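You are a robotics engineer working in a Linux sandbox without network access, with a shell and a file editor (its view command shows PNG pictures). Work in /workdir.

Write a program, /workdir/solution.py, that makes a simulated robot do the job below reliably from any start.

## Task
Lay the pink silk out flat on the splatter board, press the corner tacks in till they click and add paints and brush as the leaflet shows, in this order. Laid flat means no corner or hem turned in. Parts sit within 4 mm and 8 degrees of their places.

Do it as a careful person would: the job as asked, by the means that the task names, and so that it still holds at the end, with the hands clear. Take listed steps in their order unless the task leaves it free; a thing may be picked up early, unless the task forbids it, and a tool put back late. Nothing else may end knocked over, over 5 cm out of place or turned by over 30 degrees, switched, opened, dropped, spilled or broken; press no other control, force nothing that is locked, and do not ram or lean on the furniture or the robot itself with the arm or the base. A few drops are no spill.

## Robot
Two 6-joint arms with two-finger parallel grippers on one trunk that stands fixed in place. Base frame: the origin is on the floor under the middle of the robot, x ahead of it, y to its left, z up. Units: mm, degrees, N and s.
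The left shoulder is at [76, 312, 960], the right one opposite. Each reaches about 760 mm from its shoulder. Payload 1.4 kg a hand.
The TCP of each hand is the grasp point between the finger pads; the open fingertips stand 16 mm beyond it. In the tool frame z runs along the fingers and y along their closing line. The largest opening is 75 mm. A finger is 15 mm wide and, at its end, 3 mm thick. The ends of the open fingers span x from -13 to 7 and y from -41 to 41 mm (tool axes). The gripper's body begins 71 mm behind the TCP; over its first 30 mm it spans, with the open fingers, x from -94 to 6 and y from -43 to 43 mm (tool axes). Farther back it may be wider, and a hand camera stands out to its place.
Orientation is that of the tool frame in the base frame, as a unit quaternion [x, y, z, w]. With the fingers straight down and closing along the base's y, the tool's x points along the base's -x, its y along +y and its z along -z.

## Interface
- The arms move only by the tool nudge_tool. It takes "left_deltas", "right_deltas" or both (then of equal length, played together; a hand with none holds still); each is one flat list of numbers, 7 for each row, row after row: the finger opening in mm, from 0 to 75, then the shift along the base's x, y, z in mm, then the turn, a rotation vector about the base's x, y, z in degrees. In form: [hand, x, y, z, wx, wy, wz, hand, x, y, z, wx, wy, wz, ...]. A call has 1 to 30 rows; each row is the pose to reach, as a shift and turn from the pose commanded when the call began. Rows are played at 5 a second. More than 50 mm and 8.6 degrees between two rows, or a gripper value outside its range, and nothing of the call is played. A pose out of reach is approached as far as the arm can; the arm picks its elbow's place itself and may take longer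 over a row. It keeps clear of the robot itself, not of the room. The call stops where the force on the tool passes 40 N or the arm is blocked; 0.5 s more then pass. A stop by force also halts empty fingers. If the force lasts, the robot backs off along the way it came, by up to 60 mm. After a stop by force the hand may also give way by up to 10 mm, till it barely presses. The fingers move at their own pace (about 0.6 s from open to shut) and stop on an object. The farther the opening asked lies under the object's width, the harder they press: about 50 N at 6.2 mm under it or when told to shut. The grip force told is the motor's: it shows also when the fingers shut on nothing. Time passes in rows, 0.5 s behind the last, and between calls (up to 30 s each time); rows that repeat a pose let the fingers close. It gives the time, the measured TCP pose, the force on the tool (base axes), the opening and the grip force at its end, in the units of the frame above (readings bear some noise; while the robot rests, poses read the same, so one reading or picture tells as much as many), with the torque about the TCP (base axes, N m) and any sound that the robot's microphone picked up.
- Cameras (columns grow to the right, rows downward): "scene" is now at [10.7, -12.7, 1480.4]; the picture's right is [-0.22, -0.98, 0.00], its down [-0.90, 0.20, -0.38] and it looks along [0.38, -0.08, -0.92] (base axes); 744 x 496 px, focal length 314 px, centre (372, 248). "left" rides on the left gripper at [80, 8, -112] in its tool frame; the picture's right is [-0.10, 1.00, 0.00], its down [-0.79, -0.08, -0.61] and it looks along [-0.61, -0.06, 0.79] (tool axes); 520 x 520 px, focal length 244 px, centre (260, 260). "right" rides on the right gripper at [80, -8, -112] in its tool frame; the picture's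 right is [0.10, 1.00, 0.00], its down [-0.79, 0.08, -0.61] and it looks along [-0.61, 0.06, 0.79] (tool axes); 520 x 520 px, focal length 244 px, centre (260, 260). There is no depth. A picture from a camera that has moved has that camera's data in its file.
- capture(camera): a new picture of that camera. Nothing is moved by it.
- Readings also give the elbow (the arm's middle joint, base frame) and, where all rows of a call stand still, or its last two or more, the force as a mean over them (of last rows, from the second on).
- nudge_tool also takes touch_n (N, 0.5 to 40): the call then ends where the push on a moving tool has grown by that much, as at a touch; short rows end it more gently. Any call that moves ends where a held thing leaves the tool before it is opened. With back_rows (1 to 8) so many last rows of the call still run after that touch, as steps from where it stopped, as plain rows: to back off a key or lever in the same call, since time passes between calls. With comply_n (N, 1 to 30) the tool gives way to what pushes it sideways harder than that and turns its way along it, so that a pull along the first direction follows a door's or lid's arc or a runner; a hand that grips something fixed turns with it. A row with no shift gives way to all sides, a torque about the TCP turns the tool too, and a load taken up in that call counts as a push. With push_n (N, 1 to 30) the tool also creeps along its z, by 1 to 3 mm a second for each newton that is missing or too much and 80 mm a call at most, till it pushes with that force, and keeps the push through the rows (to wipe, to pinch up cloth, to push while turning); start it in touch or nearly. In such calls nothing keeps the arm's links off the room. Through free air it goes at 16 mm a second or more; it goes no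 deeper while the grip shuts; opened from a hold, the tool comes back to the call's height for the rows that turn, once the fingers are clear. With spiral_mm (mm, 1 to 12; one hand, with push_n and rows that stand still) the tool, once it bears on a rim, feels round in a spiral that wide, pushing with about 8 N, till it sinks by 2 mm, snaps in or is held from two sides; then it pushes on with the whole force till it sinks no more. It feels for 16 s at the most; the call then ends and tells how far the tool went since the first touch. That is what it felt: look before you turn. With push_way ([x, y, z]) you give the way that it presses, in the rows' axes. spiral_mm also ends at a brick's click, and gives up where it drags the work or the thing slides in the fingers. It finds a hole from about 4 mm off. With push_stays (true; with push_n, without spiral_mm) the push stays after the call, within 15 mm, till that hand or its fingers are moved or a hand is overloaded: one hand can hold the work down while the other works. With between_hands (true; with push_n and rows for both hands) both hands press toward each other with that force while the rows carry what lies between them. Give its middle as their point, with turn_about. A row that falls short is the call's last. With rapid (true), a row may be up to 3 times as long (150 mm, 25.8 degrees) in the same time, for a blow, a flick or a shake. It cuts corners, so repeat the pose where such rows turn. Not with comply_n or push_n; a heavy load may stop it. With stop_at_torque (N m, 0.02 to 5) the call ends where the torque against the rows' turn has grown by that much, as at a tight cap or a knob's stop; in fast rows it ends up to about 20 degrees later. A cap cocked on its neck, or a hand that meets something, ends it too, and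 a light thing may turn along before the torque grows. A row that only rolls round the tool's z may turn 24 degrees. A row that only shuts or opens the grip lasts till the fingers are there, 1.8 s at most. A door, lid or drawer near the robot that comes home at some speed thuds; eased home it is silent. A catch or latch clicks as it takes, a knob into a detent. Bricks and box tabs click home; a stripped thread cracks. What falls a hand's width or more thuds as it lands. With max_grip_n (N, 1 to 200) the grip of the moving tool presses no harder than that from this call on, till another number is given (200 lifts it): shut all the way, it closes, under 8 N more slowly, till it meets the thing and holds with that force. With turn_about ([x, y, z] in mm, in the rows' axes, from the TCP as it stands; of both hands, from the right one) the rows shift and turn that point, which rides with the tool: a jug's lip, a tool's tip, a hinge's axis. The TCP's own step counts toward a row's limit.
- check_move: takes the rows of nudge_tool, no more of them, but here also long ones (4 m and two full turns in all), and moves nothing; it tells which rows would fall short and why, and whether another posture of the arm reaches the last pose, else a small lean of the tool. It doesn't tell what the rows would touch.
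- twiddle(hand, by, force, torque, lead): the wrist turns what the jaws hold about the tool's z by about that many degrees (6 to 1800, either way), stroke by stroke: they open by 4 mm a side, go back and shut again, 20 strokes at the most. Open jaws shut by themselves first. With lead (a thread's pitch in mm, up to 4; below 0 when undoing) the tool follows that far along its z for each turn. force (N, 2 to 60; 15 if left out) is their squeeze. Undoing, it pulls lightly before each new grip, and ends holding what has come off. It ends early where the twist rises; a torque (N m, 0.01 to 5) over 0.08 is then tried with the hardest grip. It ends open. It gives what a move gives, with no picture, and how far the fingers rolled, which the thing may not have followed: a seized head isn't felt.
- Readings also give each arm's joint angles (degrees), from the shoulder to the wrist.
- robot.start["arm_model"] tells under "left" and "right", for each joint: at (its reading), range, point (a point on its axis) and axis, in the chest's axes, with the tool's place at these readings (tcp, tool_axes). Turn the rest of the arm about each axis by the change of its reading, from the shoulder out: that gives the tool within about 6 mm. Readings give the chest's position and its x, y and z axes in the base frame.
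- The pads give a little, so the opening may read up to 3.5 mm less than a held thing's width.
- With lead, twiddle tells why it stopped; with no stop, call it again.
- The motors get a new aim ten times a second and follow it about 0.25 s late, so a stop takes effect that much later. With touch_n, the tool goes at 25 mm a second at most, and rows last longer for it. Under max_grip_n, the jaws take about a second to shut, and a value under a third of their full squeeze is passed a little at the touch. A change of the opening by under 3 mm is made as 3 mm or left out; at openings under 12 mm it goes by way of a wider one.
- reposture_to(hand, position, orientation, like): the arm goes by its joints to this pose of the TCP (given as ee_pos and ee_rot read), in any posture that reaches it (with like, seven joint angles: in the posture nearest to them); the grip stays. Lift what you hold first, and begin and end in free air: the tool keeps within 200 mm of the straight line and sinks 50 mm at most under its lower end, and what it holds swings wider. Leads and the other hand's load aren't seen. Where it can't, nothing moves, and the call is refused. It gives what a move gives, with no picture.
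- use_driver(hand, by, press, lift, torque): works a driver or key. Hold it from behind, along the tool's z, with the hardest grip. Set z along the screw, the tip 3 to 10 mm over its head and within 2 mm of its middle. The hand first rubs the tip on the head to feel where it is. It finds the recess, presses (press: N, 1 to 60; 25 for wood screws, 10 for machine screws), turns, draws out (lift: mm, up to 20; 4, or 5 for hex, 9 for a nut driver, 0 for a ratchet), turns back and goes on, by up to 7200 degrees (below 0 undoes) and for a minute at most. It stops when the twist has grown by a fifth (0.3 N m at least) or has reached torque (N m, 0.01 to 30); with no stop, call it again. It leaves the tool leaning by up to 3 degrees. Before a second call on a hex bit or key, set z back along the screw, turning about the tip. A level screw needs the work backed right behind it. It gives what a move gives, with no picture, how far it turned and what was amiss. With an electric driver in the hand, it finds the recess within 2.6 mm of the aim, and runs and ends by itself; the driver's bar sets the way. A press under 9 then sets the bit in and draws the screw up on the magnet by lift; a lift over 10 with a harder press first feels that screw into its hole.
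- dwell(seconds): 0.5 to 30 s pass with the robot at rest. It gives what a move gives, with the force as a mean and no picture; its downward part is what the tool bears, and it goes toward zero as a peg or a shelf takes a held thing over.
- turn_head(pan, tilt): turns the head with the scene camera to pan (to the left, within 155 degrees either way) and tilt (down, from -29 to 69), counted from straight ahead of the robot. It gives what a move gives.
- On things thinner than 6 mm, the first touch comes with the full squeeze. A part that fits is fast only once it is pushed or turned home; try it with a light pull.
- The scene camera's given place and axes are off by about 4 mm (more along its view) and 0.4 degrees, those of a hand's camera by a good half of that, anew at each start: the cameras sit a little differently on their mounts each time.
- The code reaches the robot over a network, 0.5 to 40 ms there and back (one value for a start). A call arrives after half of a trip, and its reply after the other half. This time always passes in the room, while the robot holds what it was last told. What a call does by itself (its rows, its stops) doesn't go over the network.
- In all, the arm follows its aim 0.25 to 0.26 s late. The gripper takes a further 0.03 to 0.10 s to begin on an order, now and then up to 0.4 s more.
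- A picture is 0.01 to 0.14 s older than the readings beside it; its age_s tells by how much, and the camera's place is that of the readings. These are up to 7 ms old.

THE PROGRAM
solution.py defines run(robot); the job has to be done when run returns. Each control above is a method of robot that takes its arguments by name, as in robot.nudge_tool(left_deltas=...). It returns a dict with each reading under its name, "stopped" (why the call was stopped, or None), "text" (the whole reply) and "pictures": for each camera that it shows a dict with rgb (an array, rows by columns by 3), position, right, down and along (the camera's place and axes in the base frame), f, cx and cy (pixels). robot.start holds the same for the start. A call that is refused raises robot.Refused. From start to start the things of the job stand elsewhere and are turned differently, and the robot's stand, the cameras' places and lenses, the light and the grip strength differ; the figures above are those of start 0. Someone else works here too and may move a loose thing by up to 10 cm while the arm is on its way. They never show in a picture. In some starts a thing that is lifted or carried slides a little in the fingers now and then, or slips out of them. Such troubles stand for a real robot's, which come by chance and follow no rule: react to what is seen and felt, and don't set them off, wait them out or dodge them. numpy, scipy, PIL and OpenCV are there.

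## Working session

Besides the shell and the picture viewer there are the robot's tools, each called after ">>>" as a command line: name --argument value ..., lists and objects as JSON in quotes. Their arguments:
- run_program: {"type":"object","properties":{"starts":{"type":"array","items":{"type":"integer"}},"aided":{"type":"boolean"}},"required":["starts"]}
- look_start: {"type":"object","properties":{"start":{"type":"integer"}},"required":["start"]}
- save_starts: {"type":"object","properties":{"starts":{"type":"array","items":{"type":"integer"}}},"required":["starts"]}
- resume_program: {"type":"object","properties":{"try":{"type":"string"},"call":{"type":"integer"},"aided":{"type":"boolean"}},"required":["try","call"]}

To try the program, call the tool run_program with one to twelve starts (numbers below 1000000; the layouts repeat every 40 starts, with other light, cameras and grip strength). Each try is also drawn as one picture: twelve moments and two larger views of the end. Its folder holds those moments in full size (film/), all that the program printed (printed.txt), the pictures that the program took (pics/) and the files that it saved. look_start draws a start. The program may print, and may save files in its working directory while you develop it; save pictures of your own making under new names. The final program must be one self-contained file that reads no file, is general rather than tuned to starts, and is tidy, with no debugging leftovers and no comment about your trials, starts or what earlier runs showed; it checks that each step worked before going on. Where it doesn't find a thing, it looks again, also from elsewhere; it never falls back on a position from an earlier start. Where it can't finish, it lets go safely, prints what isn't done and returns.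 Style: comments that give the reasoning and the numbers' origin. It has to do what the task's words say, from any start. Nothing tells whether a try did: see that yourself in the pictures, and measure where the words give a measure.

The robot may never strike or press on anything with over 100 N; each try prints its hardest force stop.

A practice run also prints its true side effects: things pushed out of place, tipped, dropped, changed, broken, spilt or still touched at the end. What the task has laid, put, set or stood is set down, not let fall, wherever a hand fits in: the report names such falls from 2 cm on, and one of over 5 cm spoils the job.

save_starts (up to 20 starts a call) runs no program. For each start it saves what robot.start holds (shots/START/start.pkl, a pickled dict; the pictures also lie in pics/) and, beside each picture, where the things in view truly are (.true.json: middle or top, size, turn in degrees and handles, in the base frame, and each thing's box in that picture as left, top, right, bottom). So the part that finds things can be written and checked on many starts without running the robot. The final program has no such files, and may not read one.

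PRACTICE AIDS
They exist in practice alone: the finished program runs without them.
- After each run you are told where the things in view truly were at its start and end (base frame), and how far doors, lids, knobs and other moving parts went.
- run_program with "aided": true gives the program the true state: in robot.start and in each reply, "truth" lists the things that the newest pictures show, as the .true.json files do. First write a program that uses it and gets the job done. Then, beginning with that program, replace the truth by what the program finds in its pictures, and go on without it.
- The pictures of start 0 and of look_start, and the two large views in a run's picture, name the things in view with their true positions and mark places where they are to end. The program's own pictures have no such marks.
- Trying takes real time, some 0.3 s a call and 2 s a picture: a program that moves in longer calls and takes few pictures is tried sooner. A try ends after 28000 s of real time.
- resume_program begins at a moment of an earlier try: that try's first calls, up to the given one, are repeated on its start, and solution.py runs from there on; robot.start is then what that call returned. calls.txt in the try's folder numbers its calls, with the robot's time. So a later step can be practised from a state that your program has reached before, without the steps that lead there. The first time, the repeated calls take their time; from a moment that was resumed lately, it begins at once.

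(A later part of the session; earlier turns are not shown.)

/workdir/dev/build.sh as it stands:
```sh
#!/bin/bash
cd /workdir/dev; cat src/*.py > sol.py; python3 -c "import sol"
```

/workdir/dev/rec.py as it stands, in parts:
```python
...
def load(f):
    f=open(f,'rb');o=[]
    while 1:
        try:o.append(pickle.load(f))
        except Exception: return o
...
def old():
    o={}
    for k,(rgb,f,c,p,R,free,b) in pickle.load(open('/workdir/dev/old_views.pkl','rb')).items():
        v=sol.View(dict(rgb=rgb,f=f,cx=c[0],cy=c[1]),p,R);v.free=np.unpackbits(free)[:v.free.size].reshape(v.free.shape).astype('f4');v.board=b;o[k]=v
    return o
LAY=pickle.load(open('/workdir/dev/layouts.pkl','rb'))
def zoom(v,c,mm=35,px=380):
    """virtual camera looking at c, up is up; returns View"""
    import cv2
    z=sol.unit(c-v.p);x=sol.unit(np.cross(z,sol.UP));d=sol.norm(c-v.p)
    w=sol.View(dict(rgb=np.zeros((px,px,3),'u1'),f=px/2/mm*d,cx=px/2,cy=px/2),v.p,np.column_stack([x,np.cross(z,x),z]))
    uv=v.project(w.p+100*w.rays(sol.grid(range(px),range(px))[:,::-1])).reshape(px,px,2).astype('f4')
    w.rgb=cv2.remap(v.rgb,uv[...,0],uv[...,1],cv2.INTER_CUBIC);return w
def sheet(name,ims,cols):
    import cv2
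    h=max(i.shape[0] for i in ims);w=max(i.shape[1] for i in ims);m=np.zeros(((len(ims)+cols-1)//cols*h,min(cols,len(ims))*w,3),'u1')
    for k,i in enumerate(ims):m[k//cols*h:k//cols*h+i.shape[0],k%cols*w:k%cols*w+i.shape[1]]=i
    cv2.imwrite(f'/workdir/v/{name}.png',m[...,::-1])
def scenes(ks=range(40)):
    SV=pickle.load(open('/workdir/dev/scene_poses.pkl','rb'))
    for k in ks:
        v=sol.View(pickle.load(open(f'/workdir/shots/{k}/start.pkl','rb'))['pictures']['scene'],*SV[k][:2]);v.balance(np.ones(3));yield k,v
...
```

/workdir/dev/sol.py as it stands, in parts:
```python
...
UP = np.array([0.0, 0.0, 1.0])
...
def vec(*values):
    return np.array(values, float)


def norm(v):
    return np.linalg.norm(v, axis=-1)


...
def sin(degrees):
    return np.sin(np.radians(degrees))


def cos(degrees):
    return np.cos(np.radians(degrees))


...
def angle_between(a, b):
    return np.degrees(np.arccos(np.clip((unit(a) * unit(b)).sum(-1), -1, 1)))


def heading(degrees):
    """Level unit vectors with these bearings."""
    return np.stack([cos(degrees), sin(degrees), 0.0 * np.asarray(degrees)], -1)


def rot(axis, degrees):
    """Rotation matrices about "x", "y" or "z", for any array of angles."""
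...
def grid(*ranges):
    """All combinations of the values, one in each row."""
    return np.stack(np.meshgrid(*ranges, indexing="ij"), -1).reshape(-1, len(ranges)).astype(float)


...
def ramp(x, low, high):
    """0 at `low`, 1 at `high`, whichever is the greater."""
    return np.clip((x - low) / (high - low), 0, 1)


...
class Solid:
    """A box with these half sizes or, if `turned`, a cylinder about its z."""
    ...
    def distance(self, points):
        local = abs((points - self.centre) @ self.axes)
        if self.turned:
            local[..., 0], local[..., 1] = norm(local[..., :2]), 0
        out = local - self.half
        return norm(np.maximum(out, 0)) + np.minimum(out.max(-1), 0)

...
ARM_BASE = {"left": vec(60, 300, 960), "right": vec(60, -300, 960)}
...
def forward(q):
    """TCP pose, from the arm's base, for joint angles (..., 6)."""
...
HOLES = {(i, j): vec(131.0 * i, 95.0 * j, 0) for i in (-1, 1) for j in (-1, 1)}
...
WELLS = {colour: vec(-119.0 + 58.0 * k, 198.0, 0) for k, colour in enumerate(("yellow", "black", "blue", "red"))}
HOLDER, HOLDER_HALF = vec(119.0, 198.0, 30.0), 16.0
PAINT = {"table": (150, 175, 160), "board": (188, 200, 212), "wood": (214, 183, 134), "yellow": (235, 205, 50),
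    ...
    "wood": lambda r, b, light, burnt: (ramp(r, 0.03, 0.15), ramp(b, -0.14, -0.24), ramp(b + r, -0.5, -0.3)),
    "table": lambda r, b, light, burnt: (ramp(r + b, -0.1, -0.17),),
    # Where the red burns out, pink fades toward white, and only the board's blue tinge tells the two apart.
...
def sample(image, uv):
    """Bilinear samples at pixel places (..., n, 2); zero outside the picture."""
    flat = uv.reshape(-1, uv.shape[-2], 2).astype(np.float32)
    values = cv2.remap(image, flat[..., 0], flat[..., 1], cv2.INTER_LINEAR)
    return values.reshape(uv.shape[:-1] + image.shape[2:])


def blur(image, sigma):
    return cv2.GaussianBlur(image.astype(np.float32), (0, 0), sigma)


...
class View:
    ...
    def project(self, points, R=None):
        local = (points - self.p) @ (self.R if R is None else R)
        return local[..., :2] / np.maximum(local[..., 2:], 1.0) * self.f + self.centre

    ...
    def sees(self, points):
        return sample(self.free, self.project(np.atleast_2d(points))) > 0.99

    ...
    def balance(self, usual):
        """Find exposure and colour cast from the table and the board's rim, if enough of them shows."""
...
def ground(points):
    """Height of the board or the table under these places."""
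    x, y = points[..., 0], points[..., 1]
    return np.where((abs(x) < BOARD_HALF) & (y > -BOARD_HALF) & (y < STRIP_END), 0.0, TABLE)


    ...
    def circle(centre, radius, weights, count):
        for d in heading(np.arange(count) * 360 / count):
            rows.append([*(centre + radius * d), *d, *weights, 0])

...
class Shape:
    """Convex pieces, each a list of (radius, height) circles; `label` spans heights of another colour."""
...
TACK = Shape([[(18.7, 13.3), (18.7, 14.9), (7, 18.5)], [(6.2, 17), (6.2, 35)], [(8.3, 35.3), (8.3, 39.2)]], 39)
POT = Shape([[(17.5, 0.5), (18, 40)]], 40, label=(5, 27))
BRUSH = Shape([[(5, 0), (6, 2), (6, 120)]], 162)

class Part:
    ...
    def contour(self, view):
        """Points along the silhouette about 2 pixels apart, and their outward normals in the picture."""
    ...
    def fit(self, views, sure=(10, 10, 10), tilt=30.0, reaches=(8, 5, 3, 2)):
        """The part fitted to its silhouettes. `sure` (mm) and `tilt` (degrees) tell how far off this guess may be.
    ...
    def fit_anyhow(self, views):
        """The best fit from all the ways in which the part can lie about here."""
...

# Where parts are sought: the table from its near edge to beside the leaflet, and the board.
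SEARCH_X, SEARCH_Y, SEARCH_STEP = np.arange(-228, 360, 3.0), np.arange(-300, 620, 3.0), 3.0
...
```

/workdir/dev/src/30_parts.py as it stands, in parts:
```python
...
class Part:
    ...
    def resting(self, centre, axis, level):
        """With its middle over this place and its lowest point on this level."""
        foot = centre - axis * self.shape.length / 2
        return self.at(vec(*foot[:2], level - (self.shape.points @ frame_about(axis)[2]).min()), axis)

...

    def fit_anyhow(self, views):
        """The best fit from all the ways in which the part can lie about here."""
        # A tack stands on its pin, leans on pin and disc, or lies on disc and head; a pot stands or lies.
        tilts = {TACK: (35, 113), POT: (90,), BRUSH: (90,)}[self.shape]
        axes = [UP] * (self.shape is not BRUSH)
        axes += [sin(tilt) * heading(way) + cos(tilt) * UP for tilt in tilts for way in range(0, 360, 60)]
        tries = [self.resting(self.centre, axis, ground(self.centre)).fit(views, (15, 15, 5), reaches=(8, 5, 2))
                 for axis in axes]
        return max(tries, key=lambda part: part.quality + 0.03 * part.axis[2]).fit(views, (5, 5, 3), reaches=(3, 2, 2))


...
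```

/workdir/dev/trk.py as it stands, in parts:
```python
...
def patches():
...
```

View /workdir/v/a.png

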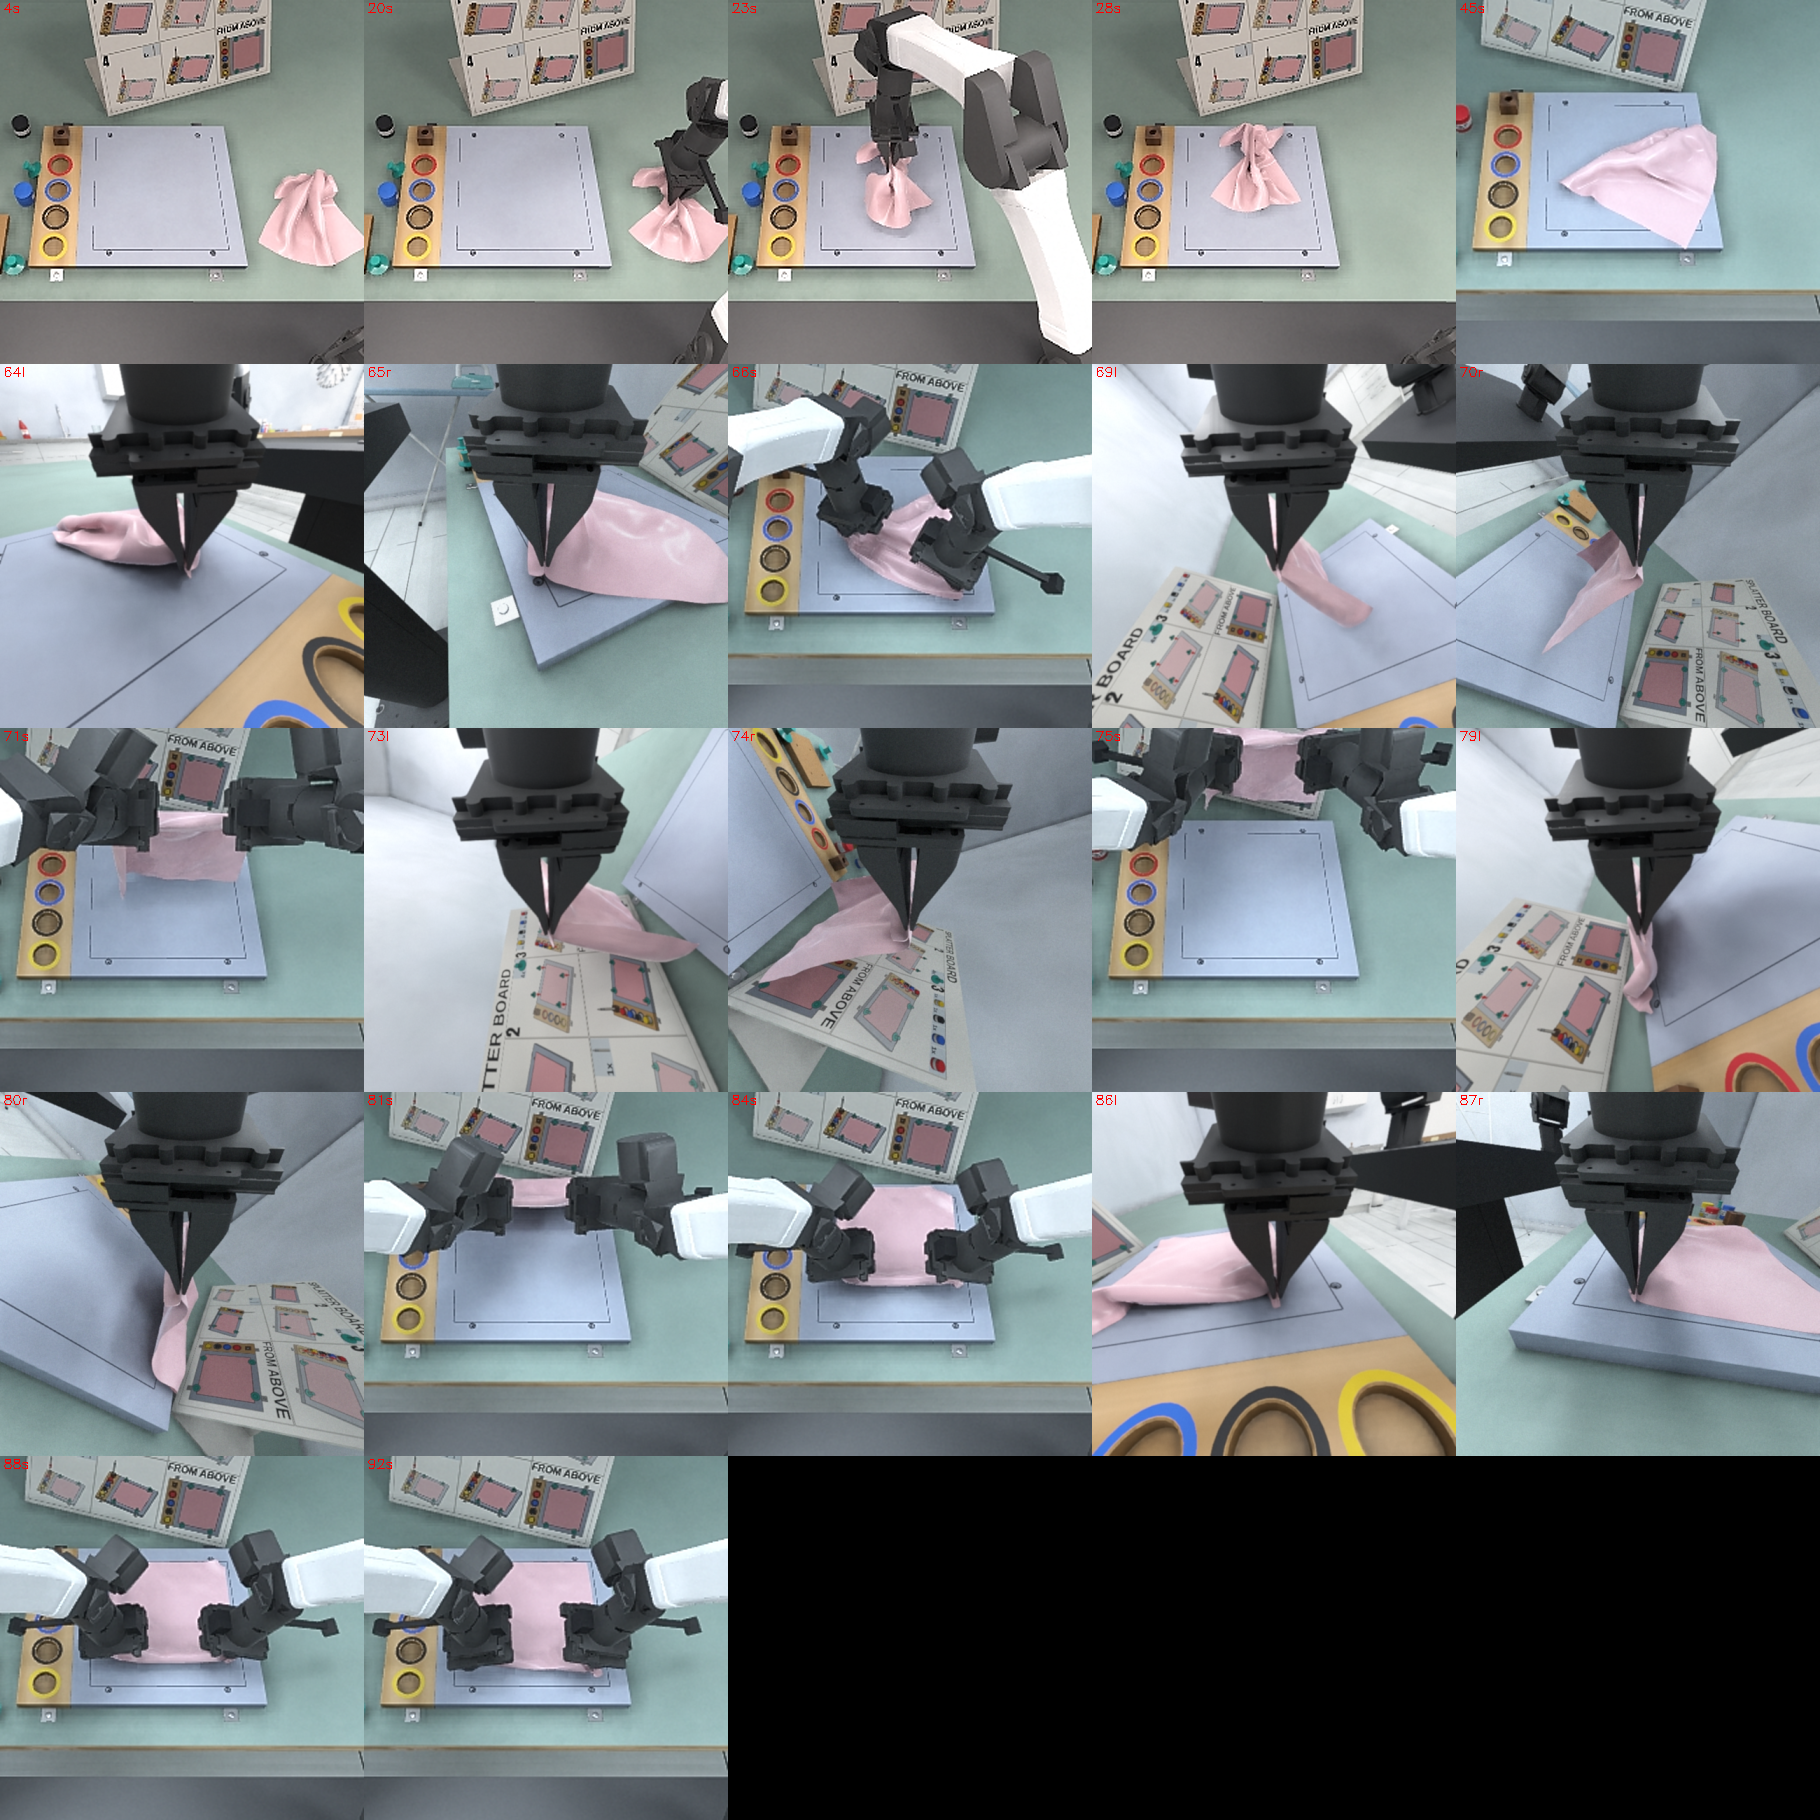

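View /workdir/v/b.png

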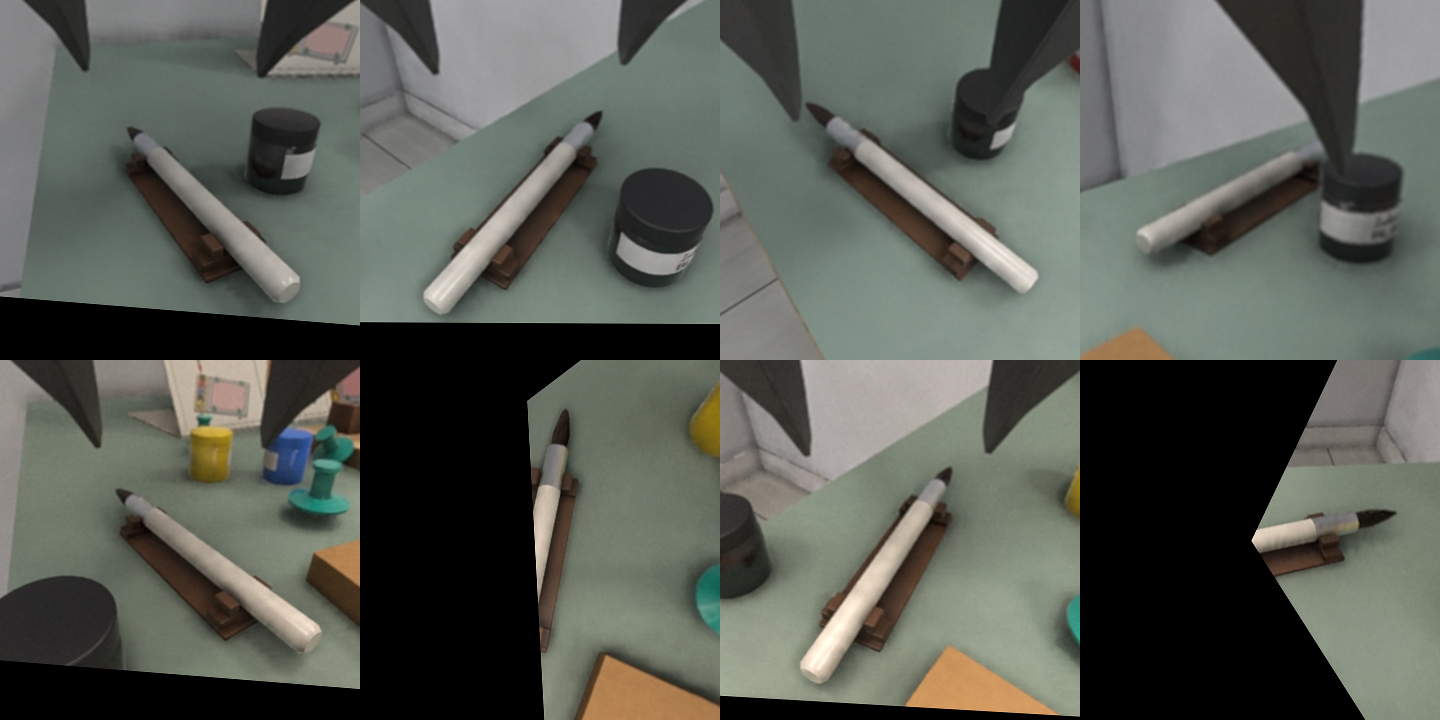

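```bash
cd /workdir; grep -h "^  \[" runs/*/out.txt | sed -E 's/[0-9.]+/N/g' | sort | uniq -c | sort -rn | cut -c1-330 | head; cat > /tmp/a.py <<'E'
import sys,re;sys.path.insert(0,'/workdir/dev')
import rec,sol,pickle,cv2
from sol import *
D,C=pickle.load(open('/workdir/runs/014_start3/d.pkl','rb'))
rows=[]
for Q,t in C:
    m=re.search(r'\(row (\d)',t);k=int(m.group(1)) if m else 9
    for r in range(1,min(k,8)+1):rows.append((Q[r],r==k))
q=np.array([r[0] for r in rows]);b=np.array([r[1] for r in rows]);p,R=forward(q);p=p+ARM_BASE['left']
S=Solid((0,0,878),(145,440,10))
pts={'cam':(80,8,-112),'cam2':(88,8,-122),'strut':(50,5,-118),'strut2':(20,3,-118),'wrist':(-44,0,-166),'motor':(-44,0,-120),'tip':(0,0,10),'mid':(-10,0,-40),'sl+':(-10,30,-86),'sl-':(-10,-30,-86)}
d={k:S.distance(p+R@vec(*v)) for k,v in pts.items()};ex=np.zeros(len(b),bool)
for k in d:
    print(k,np.sort(d[k][~b])[:6],(d[k][b]<d[k][~b].min()).sum());ex|=d[k]<d[k][~b].min()
print(b.sum(),(b&~ex).sum());print(np.array([d[k][b&~ex] for k in d]).T)
E
python3 /tmp/a.py
```

```text
     24   [N] None right hand out of reach, approached as far as the arm can: row N (row N: the arm would meet the robot's body; short by N mm and N degrees)
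cam [-4.7 -4.4 -2.9 -2.3  1.   3. ] 1
cam2 [-9.4 -7.  -5.6 -4.6 -0.2  1.4] 0
strut [ 6.5  7.9 16.4 19.4 19.6 24. ] 3
strut2 [25.4 29.1 36.7 37.9 44.6 45.5] 5
wrist [ 93.4  99.7 104.5 108.8 109.9 114.2] 7
motor [81.6 88.7 91.1 91.9 93.  93.9] 23
tip [52.1 57.  60.2 61.2 61.2 63.2] 5
mid [47.8 49.7 50.3 50.4 56.3 59.5] 14
sl+ [46.9 46.9 51.2 52.3 52.6 55.8] 23
sl- [44.1 47.2 47.4 49.6 50.9 51.3] 21
61 21
[[ 61.1  72.5  61.   69.1 132.9 100.9  73.   58.6  83.7  44.4]
 [117.3 126.2 113.7 106.3 137.2  94.8  69.   59.3  58.3  99.2]
 [ 31.7  40.2  46.4  62.3 115.2 102.5 111.3  87.   54.2 100. ]
 [ 71.5  79.8  83.2  89.9 145.7 107.3  63.1  58.2  55.9  98.5]
 [ 41.8  33.   50.9  68.2 109.8 106.1 151.1 118.   71.8 119.7]
 [ 56.8  67.7  63.   71.2 137.7 107.   71.2  59.7  83.9  50.6]
 [ 82.2  93.3  86.6  90.5 149.6 115.3  56.1  59.3  93.9  59.3]
 [ 36.2  43.2  51.5  66.9 145.7 119.1  90.8  78.4  68.2  84.6]
 [ 38.7  27.9  57.4  80.7 131.2 131.4 168.4 138.1  98.3 133.1]
 [ 10.    4.1  21.7  49.2 112.3 110.4 149.  115.2  88.8  90.4]
 [ 89.3  98.   90.4  89.4 120.   96.   84.5  73.3 105.9  49.7]
 [ 74.4  80.8  91.3 107.  184.9 155.   93.5  94.3 112.5 104.6]
 [ 45.3  53.4  56.4  67.6 112.6  99.4 107.6  85.5  52.7 104.2]
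 [ 16.4  10.   15.8  42.5 101.8  99.8 145.1 108.6  70.1  91.8]
 [ 17.7   8.3  31.3  53.1 106.  100.3 142.3 108.   64.4 104.9]
 [ 84.   89.7  70.8  69.3  97.8  85.3 120.   89.1 102.8  46.2]
 [  1.6  -1.2  12.5  40.9 112.5 103.5 135.9 105.1  70.3  87.8]
 [ 63.6  67.2  67.3  70.6  94.6  82.  117.1  87.3 102.6  44.7]
 [ 89.8  99.4  93.9  94.1 136.7 101.   60.9  58.2  97.4  51.5]
 [ 30.6  35.7  49.9  63.9 139.  107.3  73.7  57.3  66.   56.4]
 [ 74.5  85.1  80.4  85.9 147.7 112.2  59.4  58.4  56.8  93. ]]
```

```bash
cd /workdir; python3 - <<'E'
import re
p='dev/src/30_parts.py';s=open(p).read()
s=s.replace('BRUSH = Shape([[(5, 0), (6, 2), (6, 120)]], 162)','BRUSH = Shape([[(5, 0), (6, 2), (6, 112), (4.7, 136)]], 162, label=(108, 134))')
s=s[:s.index('# Where parts are sought')]
s+='''class Chart:
    """A map of the table and the board as seen from above."""

    def __init__(self, xs, ys, step):
        self.origin, self.step = vec(xs[0], ys[0]), step
        xs, ys = np.arange(*xs, step), np.arange(*ys, step)
        self.points = grid(xs, ys, [0]).reshape(len(xs), len(ys), 3)
        self.points[..., 2] = ground(self.points)

    def place(self, pixel):
        xy = self.origin + self.step * np.asarray(pixel, float)[..., ::-1]
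        return np.concatenate([xy, ground(xy)[..., None]], -1)

    def pixel(self, place):
        return ((place[..., :2] - self.origin) / self.step)[..., ::-1]

    def layers(self, views, material, height=0.0):
        """For each view: how much each place at this height looks like the material, and whether it shows."""
        pixels = [view.project(self.points + height * UP) for view in views]
        return (np.array([sample(view.likeness(material), uv) for view, uv in zip(views, pixels)]),
                np.array([sample(view.free, uv) > 0.99 for view, uv in zip(views, pixels)]))

    def votes(self, views, material, height):
        """How well the views agree on the material. What is really at another height, they see at different places."""
        likeness, seen = self.layers(views, material, height)
        return ((likeness * seen).sum(0) / (seen.sum(0) + 0.3)).astype(np.float32)

    def depth(self, mask):
        """How many mm each place lies inside the mask."""
        return cv2.distanceTransform(np.pad(mask, 1).astype(np.uint8), cv2.DIST_L2, 5)[1:-1, 1:-1] * self.step


# Where parts are sought: the board, and the table from its near edge to beside the leaflet.
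WORK_AREA = Chart((-228, 400), (-300, 620), 3.0)
# Good fits reach a quality of 0.7 to 1; those to things that only look alike stay under this.
PLAIN = 0.45


def find_brush(views):
    """Places where a white bar as long as handle and ferrule lies on a darker ground."""
    guesses = []
    offsets = grid(np.arange(-27, 28), np.arange(-27, 28), [0]).reshape(55, 55, 3) * WORK_AREA.step
    for height in (6, 14):  # on the table, on its rest
        votes = WORK_AREA.votes(views, "white", height)
        for way in range(0, 180, 6):
            along, across, _ = np.moveaxis(offsets @ rot("z", way), 2, 0)
            bars = [(abs(along) < 68) & (abs(across - side) < 5) for side in (0, -15, 15)]
            middle, *flanks = (cv2.filter2D(votes, -1, np.float32(bar / bar.sum())) for bar in bars)
            _, peak, _, pixel = cv2.minMaxLoc(middle - np.maximum(*flanks))
            guesses.append((peak, WORK_AREA.place(pixel) + height * UP, heading(way)))
    found = []
    for peak, middle, axis in sorted(guesses, key=lambda guess: -guess[0])[:3]:
        # The dark bristles tell which end is which.
        ends = [middle + np.outer(np.arange(72, 86, 2), axis * end) for end in (1, -1)]
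        both = [view for view in views if view.sees(np.vstack(ends)).all()]
        if peak > 0.25 and both:
            ahead, behind = (sum(sample(view.smooth, view.project(end)).sum() for view in both) for end in ends)
            axis = axis if ahead < behind else -axis
            found.append(Part(BRUSH, "white", middle - 68 * axis, axis).fit(views, (8, 8, 3), 3))
    return found


def find_parts(views, shape, colour):
    """All parts of this kind that show, the plainest first."""
    if shape is BRUSH:
        found = find_brush(views)
    else:
        heights = (15, 24) if shape is TACK else (22, 36)
        votes, found = sum(blur(WORK_AREA.votes(views, colour, height), 2.5) for height in heights) / 2, []
        for _ in range(7 if shape is TACK else 4):
            _, peak, _, pixel = cv2.minMaxLoc(votes)
            if peak < 0.15:
                break
            cv2.circle(votes, pixel, 10, 0, -1)
            found.append(Part(shape, colour, WORK_AREA.place(pixel)).fit_anyhow(views))
    kept = []
    for part in sorted(found, key=lambda part: -part.quality):
        if part.quality > PLAIN and all(norm(part.centre - other.centre) > 20 for other in kept):
            kept.append(part)
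    return kept[:len(HOLES) if shape is TACK else 1]


'''
open(p,'w').write(s)
p='dev/src/20_board.py';s=open(p).read()
s=s.replace('vec(119.0, 198.0, 30.0), 16.0','vec(119.0, 198.0, 30.0), 15.0')
s=s.replace('(ramp(r + b, -0.1, -0.17),),','(ramp(r + b, -0.1, -0.17), ramp(r + b, -0.48, -0.38)),')
open(p,'w').write(s)
E
dev/build.sh; cat > dev/t_find.py <<'E'
import sys,time;sys.path.insert(0,'/workdir/dev')
import rec,sol,pickle,cv2
from sol import *
KIND=[(TACK,'teal','silk tack'),(BRUSH,'white','white splatter brush')]+[(POT,c,c+' paint pot') for c in WELLS]
def check(k,vs):
    B,T=rec.LAY[k%40];s='';t0=time.time()
    for sh,c,n in KIND:
        F=find_parts(vs,sh,c);tr=[t for t in T if t['name']==n]
        for f in F:
            d=[norm((vec(*t['centre'])-B-f.centre)) for t in tr];t=tr[np.argmin(d)]
            e=angle_between(f.axis,heading(t['yaw']+90)) if sh is BRUSH else abs(angle_between(f.axis,UP)-t['tilt'])
            if min(d)>6 or e>20 or len(vs)>1:s+=f' {c}:{min(d):.0f}/{e:.0f}/q{f.quality:.2f}'
        if len(F)<len(tr):s+=f' MISS{len(tr)-len(F)}-{c}'
    print(k,f'{time.time()-t0:.0f}s',s)
if __name__=='__main__':
    V=rec.old()
    for L in(22,27):
        vs=[v for k,v in V.items() if k[0]==L][::4]
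        for v in vs:v.balance(np.ones(3))
        print(len(vs));check(L,vs)
    for k,v in rec.scenes():check(k,[v])
E
python3 dev/t_find.py
```

```text
8
22 5s  teal:1/1/q0.88 teal:1/0/q0.87 teal:3/1/q0.82 teal:1/2/q0.77 white:26/180/q0.89 yellow:2/1/q0.93 black:5/6/q0.62 blue:1/1/q0.78 red:1/4/q0.67
8
27 4s  teal:2/1/q0.90 teal:1/1/q0.72 teal:1/0/q0.69 teal:1/0/q0.67 MISS1-white yellow:1/1/q0.82 black:3/0/q0.83 blue:1/2/q0.83 MISS1-red
0 1s  teal:2/62/q1.00 teal:4/20/q0.82 yellow:10/37/q1.00 MISS1-black blue:11/38/q0.95 red:7/37/q0.96
1 1s  teal:9/31/q0.92 white:10/1/q0.98 yellow:6/38/q0.96 MISS1-black blue:12/138/q0.95 red:10/140/q1.00
2 1s  teal:9/29/q0.72 white:10/1/q1.00 black:319/30/q0.56 blue:11/44/q1.00 red:7/35/q1.00
3 1s  white:11/2/q1.00 yellow:9/39/q0.89 black:358/80/q0.50 blue:8/45/q0.89 red:7/40/q1.00
4 1s  teal:11/2/q1.00 black:394/95/q0.48 blue:4/91/q0.90 red:8/39/q0.92
5 1s  teal:7/1/q1.00 teal:6/23/q0.96 white:10/1/q0.93 yellow:9/32/q0.90 MISS1-black blue:7/37/q0.95
6 1s  white:10/2/q1.00 yellow:11/134/q1.00 MISS1-black blue:8/35/q1.00 red:4/106/q0.85
7 1s  teal:4/48/q0.91 white:735/169/q0.83 yellow:11/39/q0.95 MISS1-black blue:11/38/q0.96 red:204/120/q0.73
8 1s  teal:5/92/q1.00 white:10/1/q1.00 yellow:8/39/q1.00 MISS1-black red:340/138/q0.88
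9 1s  teal:5/32/q0.84 white:10/3/q1.00 yellow:6/35/q0.96 MISS1-black blue:4/100/q0.88
10 1s  teal:10/3/q0.86 yellow:11/24/q1.00 MISS1-black blue:7/39/q0.84 red:213/74/q0.79
11 1s  teal:7/11/q0.88 white:11/2/q0.67 MISS1-black blue:293/99/q0.77 red:10/39/q1.00
12 1s  teal:6/2/q1.00 teal:4/38/q0.68 white:10/1/q1.00 yellow:3/99/q0.81 MISS1-black blue:11/22/q0.95 red:6/13/q1.00
13 1s  teal:6/15/q1.00 yellow:4/21/q0.88 MISS1-black blue:7/33/q1.00 red:10/15/q0.93
14 1s  teal:15/44/q0.74 MISS1-teal white:244/7/q0.64 yellow:3/90/q0.94 MISS1-black blue:9/36/q1.00 MISS1-red
15 1s  yellow:436/56/q0.77 MISS1-black blue:6/29/q0.92 red:170/40/q0.89
16 1s  teal:3/58/q0.92 white:11/0/q1.00 MISS1-black red:198/97/q0.78
17 1s  white:358/1/q0.45 yellow:3/99/q0.88 MISS1-black blue:4/81/q0.91 red:9/39/q1.00
18 1s  white:11/2/q0.98 yellow:415/56/q0.88 MISS1-black
19 1s  teal:7/18/q0.70 MISS1-teal white:11/1/q1.00 MISS1-black red:8/35/q1.00
20 1s  teal:7/2/q0.74 white:340/87/q0.47 yellow:11/138/q0.95 MISS1-black red:3/102/q1.00
21 1s  teal:6/47/q0.96 teal:4/23/q0.80 teal:10/2/q0.78 white:11/2/q1.00 yellow:10/142/q1.00 MISS1-black blue:227/88/q0.76 MISS1-red
22 1s  teal:7/28/q0.95 teal:7/58/q0.89 teal:9/1/q0.52 white:11/1/q0.84 MISS1-black blue:8/39/q0.84
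23 1s  yellow:14/43/q1.00 MISS1-black blue:9/38/q1.00 red:13/47/q0.85
24 1s  teal:7/5/q0.92 white:11/2/q0.98 yellow:2/102/q0.92 MISS1-black blue:8/33/q0.88 red:8/37/q1.00
25 1s  teal:6/1/q1.00 teal:10/1/q0.82 white:10/2/q0.70 yellow:12/43/q0.95 MISS1-black red:16/47/q1.00
26 1s  teal:6/2/q1.00 teal:9/49/q0.82 white:10/1/q1.00 yellow:7/32/q0.96 black:308/18/q0.48 blue:9/37/q1.00 red:353/38/q0.85
27 1s  teal:12/4/q0.81 yellow:9/38/q0.86 black:291/80/q0.50 red:5/28/q0.88
28 1s  teal:5/21/q0.81 white:32/0/q0.67 yellow:11/41/q0.88 MISS1-black blue:8/34/q1.00 red:10/43/q1.00
29 1s  teal:3/77/q1.00 white:10/1/q1.00 yellow:9/38/q0.87 black:549/96/q0.53 blue:6/28/q0.91 MISS1-red
30 1s  white:10/1/q0.98 yellow:10/45/q0.86 MISS1-black red:11/143/q0.90
31 1s  white:11/1/q1.00 MISS1-black blue:20/61/q1.00 red:251/40/q0.93
32 1s  teal:5/55/q0.95 white:10/2/q0.98 yellow:11/143/q0.95 MISS1-black blue:9/42/q1.00 red:9/44/q0.95
33 1s  teal:6/49/q0.82 white:10/3/q0.96 yellow:4/77/q0.92 MISS1-black
34 1s  teal:5/44/q0.89 teal:12/1/q0.86 teal:12/3/q0.81 white:10/1/q1.00 yellow:13/48/q1.00 MISS1-black blue:8/47/q1.00 red:14/92/q0.57
35 1s  teal:6/57/q1.00 teal:16/52/q0.58 white:10/0/q1.00 yellow:8/34/q1.00 MISS1-black blue:9/139/q0.95
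36 1s  white:11/1/q0.98 MISS1-black red:7/35/q0.96
37 1s  teal:30/2/q0.92 white:10/2/q0.62 yellow:7/35/q1.00 black:115/103/q0.47 blue:15/44/q0.89
38 1s  teal:8/2/q0.96 MISS1-black red:7/32/q0.97
39 1s  teal:6/26/q0.97 white:11/1/q1.00 yellow:11/38/q0.96 MISS1-black red:8/33/q1.00
```

```bash
cd /workdir; cat > /tmp/a.py <<'E'
import sys,re;sys.path.insert(0,'/workdir/dev')
import rec,sol,pickle,cv2
from sol import *
V=rec.old();ims=[]
def pair(v,c,mat,mm,part=None):
    w=rec.zoom(v,c,mm,240);a=w.rgb
    if part:
        for u in w.project(part.contour(v)[0]):cv2.circle(a,tuple(np.round(u).astype(int)),0,(255,0,255),-1)
    r=v.rgb;v.rgb=np.uint8(np.dstack([v.likeness(mat)*255]*2+[(1-v.free)*255]));b=rec.zoom(v,c,mm,240).rgb;v.rgb=r;ims.extend([a,b])
for L in (22,27):
    B,T=rec.LAY[L];t=[t for t in T if 'splatter brush' in t['name']][0];c=vec(*t['centre'])-B;ax=heading(t['yaw']+90)
    vs=[v for k,v in V.items() if k[0]==L][::4]
    for v in vs:v.balance(np.ones(3))
    print([v.sees(c)[0] for v in vs])
    vs=[v for k,v in V.items() if k[0]==L and v.sees(c)[0]][:4]
    for v in vs:v.balance(np.ones(3));pair(v,c,'white',100,Part(BRUSH,'white',c-81*ax,ax))
    f=find_parts(vs,BRUSH,'white')[0];print((f.centre-c)@ax,f.centre-c,f.axis@ax,f.quality)
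for k,v in rec.scenes([0,1,5,6,7,8,9,10]):
    B,T=rec.LAY[k];c=vec(*[t for t in T if 'black' in t['name']][0]['centre'])-B;pair(v,c,'black',60,Part(POT,'black',c-20*UP));print(sample(v.smooth,v.project((c+20*UP)[None]))/v.gain)
rec.sheet('b',ims,8)
E
python3 /tmp/a.py
```

```text
[np.False_, np.False_, np.False_, np.False_, np.True_, np.True_, np.False_, np.False_]
-27.07578122358234 [-26.6  -5.2   0.7] -0.9999659293045093 0.9329268292682927
[np.False_, np.False_, np.False_, np.False_, np.False_, np.True_, np.True_, np.False_]Traceback (most recent call last):
  File "/tmp/a.py", line 17, in <module>
    f=find_parts(vs,BRUSH,'white')[0];print((f.centre-c)@ax,f.centre-c,f.axis@ax,f.quality)
      ~~~~~~~~~~~~~~~~~~~~~~~~~~~~^^^
IndexError: list index out of range
```

```bash
cd /workdir; sed -i 's/    f=find_parts(vs,BRUSH,.white.)\[0\];print/    for f in find_brush(vs):print/' /tmp/a.py; python3 /tmp/a.py
```

```text
[np.False_, np.False_, np.False_, np.False_, np.True_, np.True_, np.False_, np.False_]
-27.07578122358234 [-26.6  -5.2   0.7] -0.9999659293045093 0.9329268292682927
-0.16622182579390563 [-0.1 -0.5  0.5] 0.9999951786974488 0.9054726368159204
[np.False_, np.False_, np.False_, np.False_, np.False_, np.True_, np.True_, np.False_]
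[[42.4 45.7 47.9]]
[[47.9 52.  54.2]]
[[37.  39.9 41.8]]
[[40.8 43.6 45.4]]
[[ 98.4 104.  101.7]]
[[46.7 49.6 52.1]]
[[44.5 46.4 48.9]]
[[60.2 63.  65.1]]
```

View /workdir/v/b.png

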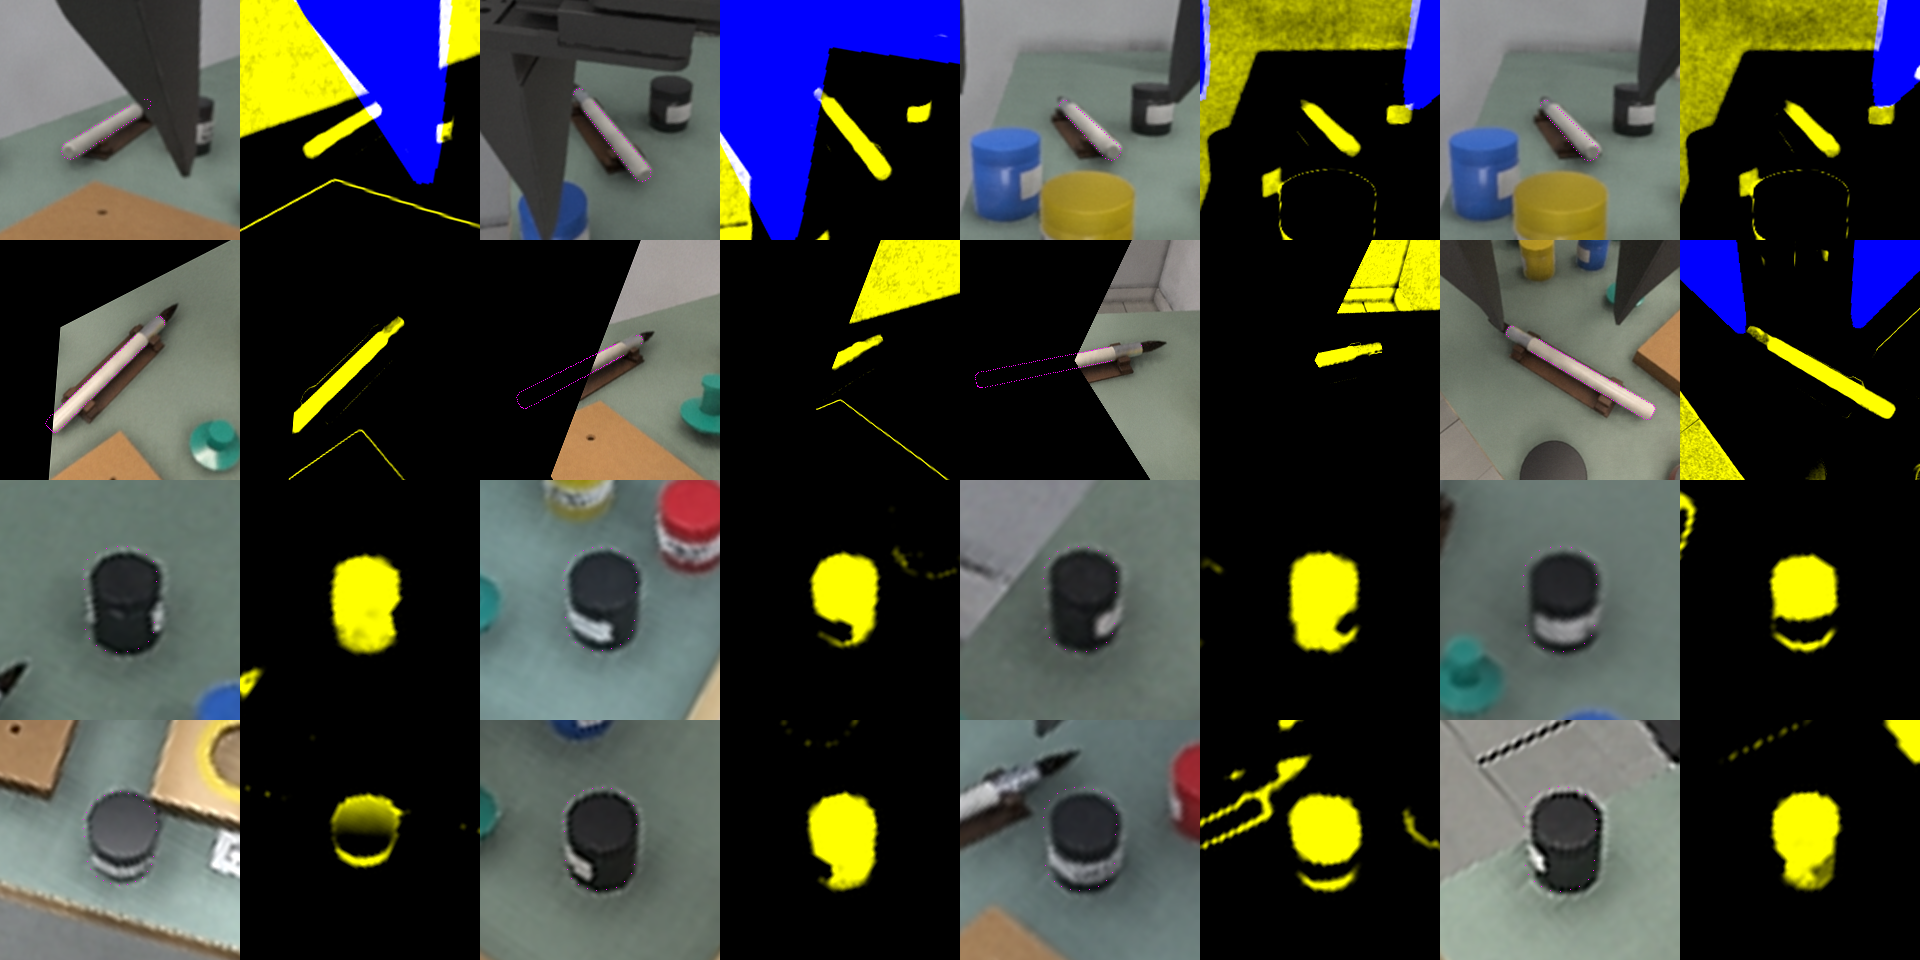

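```bash
cd /workdir; python3 - <<'E'
p='dev/src/30_parts.py';s=open(p).read()
a=s.index('    def fit_anyhow');b=s.index('class Chart')
s=s[:a]+'''    def fit_at_rest(self, views, sure, reaches=(8, 5, 3, 2)):
        """The same for a part that rests on something: only a tack has much choice in its height and slant."""
        height, slant = (4, 8) if self.shape is TACK else (1.5, 0.5)
        return self.fit(views, (sure, sure, height), (slant, slant, 3 if self.shape is BRUSH else 20), reaches)

    def fit_anyhow(self, views):
        """The best fit from all the ways in which a tack or a pot can lie about here."""
        # A tack stands on its pin, leans on pin and disc, or lies on disc and head; a pot stands or lies.
        axes = [UP] + [sin(tilt) * heading(way) + cos(tilt) * UP
                       for tilt in ((35, 113) if self.shape is TACK else (90,)) for way in range(0, 360, 60)]
        tries = [self.resting(self.centre, axis, ground(self.centre)).fit_at_rest(views, 15, (8, 5, 2))
                 for axis in axes]
        return max(tries, key=lambda part: part.quality + 0.1 * part.axis[2]).fit_at_rest(views, 5, (3, 2, 2))


'''+s[b:]
a=s.index('    found = []\n    for peak, middle');b=s.index('def find_parts')
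s=s[:a]+'''    found = []
    for peak, middle, way in sorted(guesses, key=lambda guess: -guess[0])[:3]:
        for axis in (way, -way):
            brush = Part(BRUSH, "white", middle - 60 * axis, axis).fit_at_rest(views, 12, (8, 8, 5, 3, 2))
            # The dark bristles tell which end is which.
            bristles = brush.foot + np.outer(np.arange(140, 151, 2), brush.axis)
            light = [np.mean(sample(view.smooth, view.project(bristles)) / view.gain)
                     for view in views if view.sees(bristles).all()]
            if peak > 0.25 and light and np.median(light) < 125:
                found.append((peak + brush.quality - np.median(light) / 100, brush))
    return found


'''+s[b:]
s=s.replace('(abs(along) < 68)','(abs(along) < 60)').replace('"""Places where a white bar as long as handle and ferrule lies on a darker ground."""','"""Scores and poses of white bars, as long as the handle, that lie on a darker ground."""')
a=s.index('        votes, found = sum(blur');b=s.index('        if part.quality > PLAIN and')
s=s[:a]+'''        votes = sum(WORK_AREA.votes(views, colour, height) for height in heights) / 2
        # Less their surroundings, spots of a part's size stand out from wide patches.
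        votes, found = blur(votes, 3) - blur(votes, 9), []
        for _ in range(7 if shape is TACK else 4):
            _, peak, _, pixel = cv2.minMaxLoc(votes)
            if peak < 0.2:
                break
            cv2.circle(votes, pixel, 10, 0, -1)
            part = Part(shape, colour, WORK_AREA.place(pixel)).fit_anyhow(views)
            found.append((peak + part.quality, part))
    kept = []
    for _, part in sorted(found, key=lambda entry: -entry[0]):
'''+s[b:]
open(p,'w').write(s)
E
dev/build.sh; python3 dev/t_find.py
```

```text
8
22 4s  teal:1/0/q0.87 teal:1/1/q0.87 teal:1/2/q0.78 teal:1/3/q0.67 white:1/0/q0.96 yellow:1/0/q0.92 black:1/1/q0.60 blue:1/1/q0.73 red:1/0/q0.65
8
27 5s  teal:2/1/q0.92 teal:1/1/q0.73 teal:1/0/q0.68 teal:1/0/q0.68 white:4/1/q0.60 yellow:1/1/q0.80 black:3/0/q0.81 blue:1/1/q0.83 MISS1-red
0 1s  teal:6/2/q1.00 white:12/0/q0.97
1 1s  teal:9/32/q0.96 white:11/1/q0.94
2 1s  teal:4/34/q0.75 red:8/90/q0.63
3 1s  white:14/0/q0.94 blue:5/90/q0.84
4 1s  white:13/1/q0.97
5 1s  teal:6/31/q1.00 white:12/0/q0.95 yellow:11/90/q0.55
6 1s  teal:6/39/q0.75 white:12/0/q0.97
7 1s  white:716/172/q0.72 black:279/90/q0.64 MISS1-red
8 1s  white:11/0/q0.93
9 1s  white:9/1/q0.98 yellow:6/0/q0.73
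10 1s  white:12/1/q0.89 MISS1-red
11 1s  teal:7/31/q0.96 teal:4/37/q0.79 teal:5/34/q0.77 white:12/1/q0.66 MISS1-blue
12 1s  white:11/0/q0.94
13 1s  teal:6/29/q1.00 white:11/0/q0.96
14 1s  teal:15/41/q0.65 MISS1-teal white:480/143/q0.52 MISS1-red
15 1s  white:10/0/q0.94 MISS1-yellow
16 1s  teal:5/36/q0.89 white:11/0/q0.94
17 1s  MISS1-teal MISS1-white
18 1s  white:10/0/q0.96 MISS1-yellow
19 1s  teal:6/39/q0.67 MISS1-teal white:11/0/q1.00
20 1s  white:530/153/q0.49
21 1s  teal:4/24/q0.87 teal:7/1/q0.78 teal:4/27/q0.68 white:11/0/q0.98 yellow:9/90/q0.58 MISS1-blue MISS1-red
22 1s  teal:7/31/q0.85 teal:4/37/q0.80 MISS1-teal white:12/0/q0.88 black:234/90/q0.80
23 1s  white:11/0/q1.00 yellow:9/90/q0.62
24 1s  teal:5/33/q0.54
25 1s  teal:7/1/q0.83 MISS1-white yellow:17/90/q0.79
26 1s  teal:9/37/q0.86 white:10/0/q1.00 MISS1-red
27 1s  teal:8/4/q0.82 white:10/1/q0.90
28 1s  teal:4/36/q0.95 white:6/1/q0.89 red:7/0/q0.69
29 1s  white:10/0/q0.96
30 1s  teal:4/32/q0.73 red:7/90/q0.63
31 1s  white:11/1/q0.96 black:227/90/q0.57 MISS1-red
32 1s  white:12/0/q0.95
33 1s  teal:6/43/q0.81 white:10/0/q0.94
34 1s  teal:8/2/q0.79 teal:5/36/q0.47 white:10/0/q0.98 blue:19/90/q0.48 red:8/90/q0.50
35 1s  teal:5/33/q0.77 MISS1-teal black:283/90/q0.68
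36 1s  white:11/0/q0.98
37 1s  MISS1-teal white:10/1/q0.62
38 1s  teal:3/35/q0.58 white:12/1/q0.93
39 1s 
```

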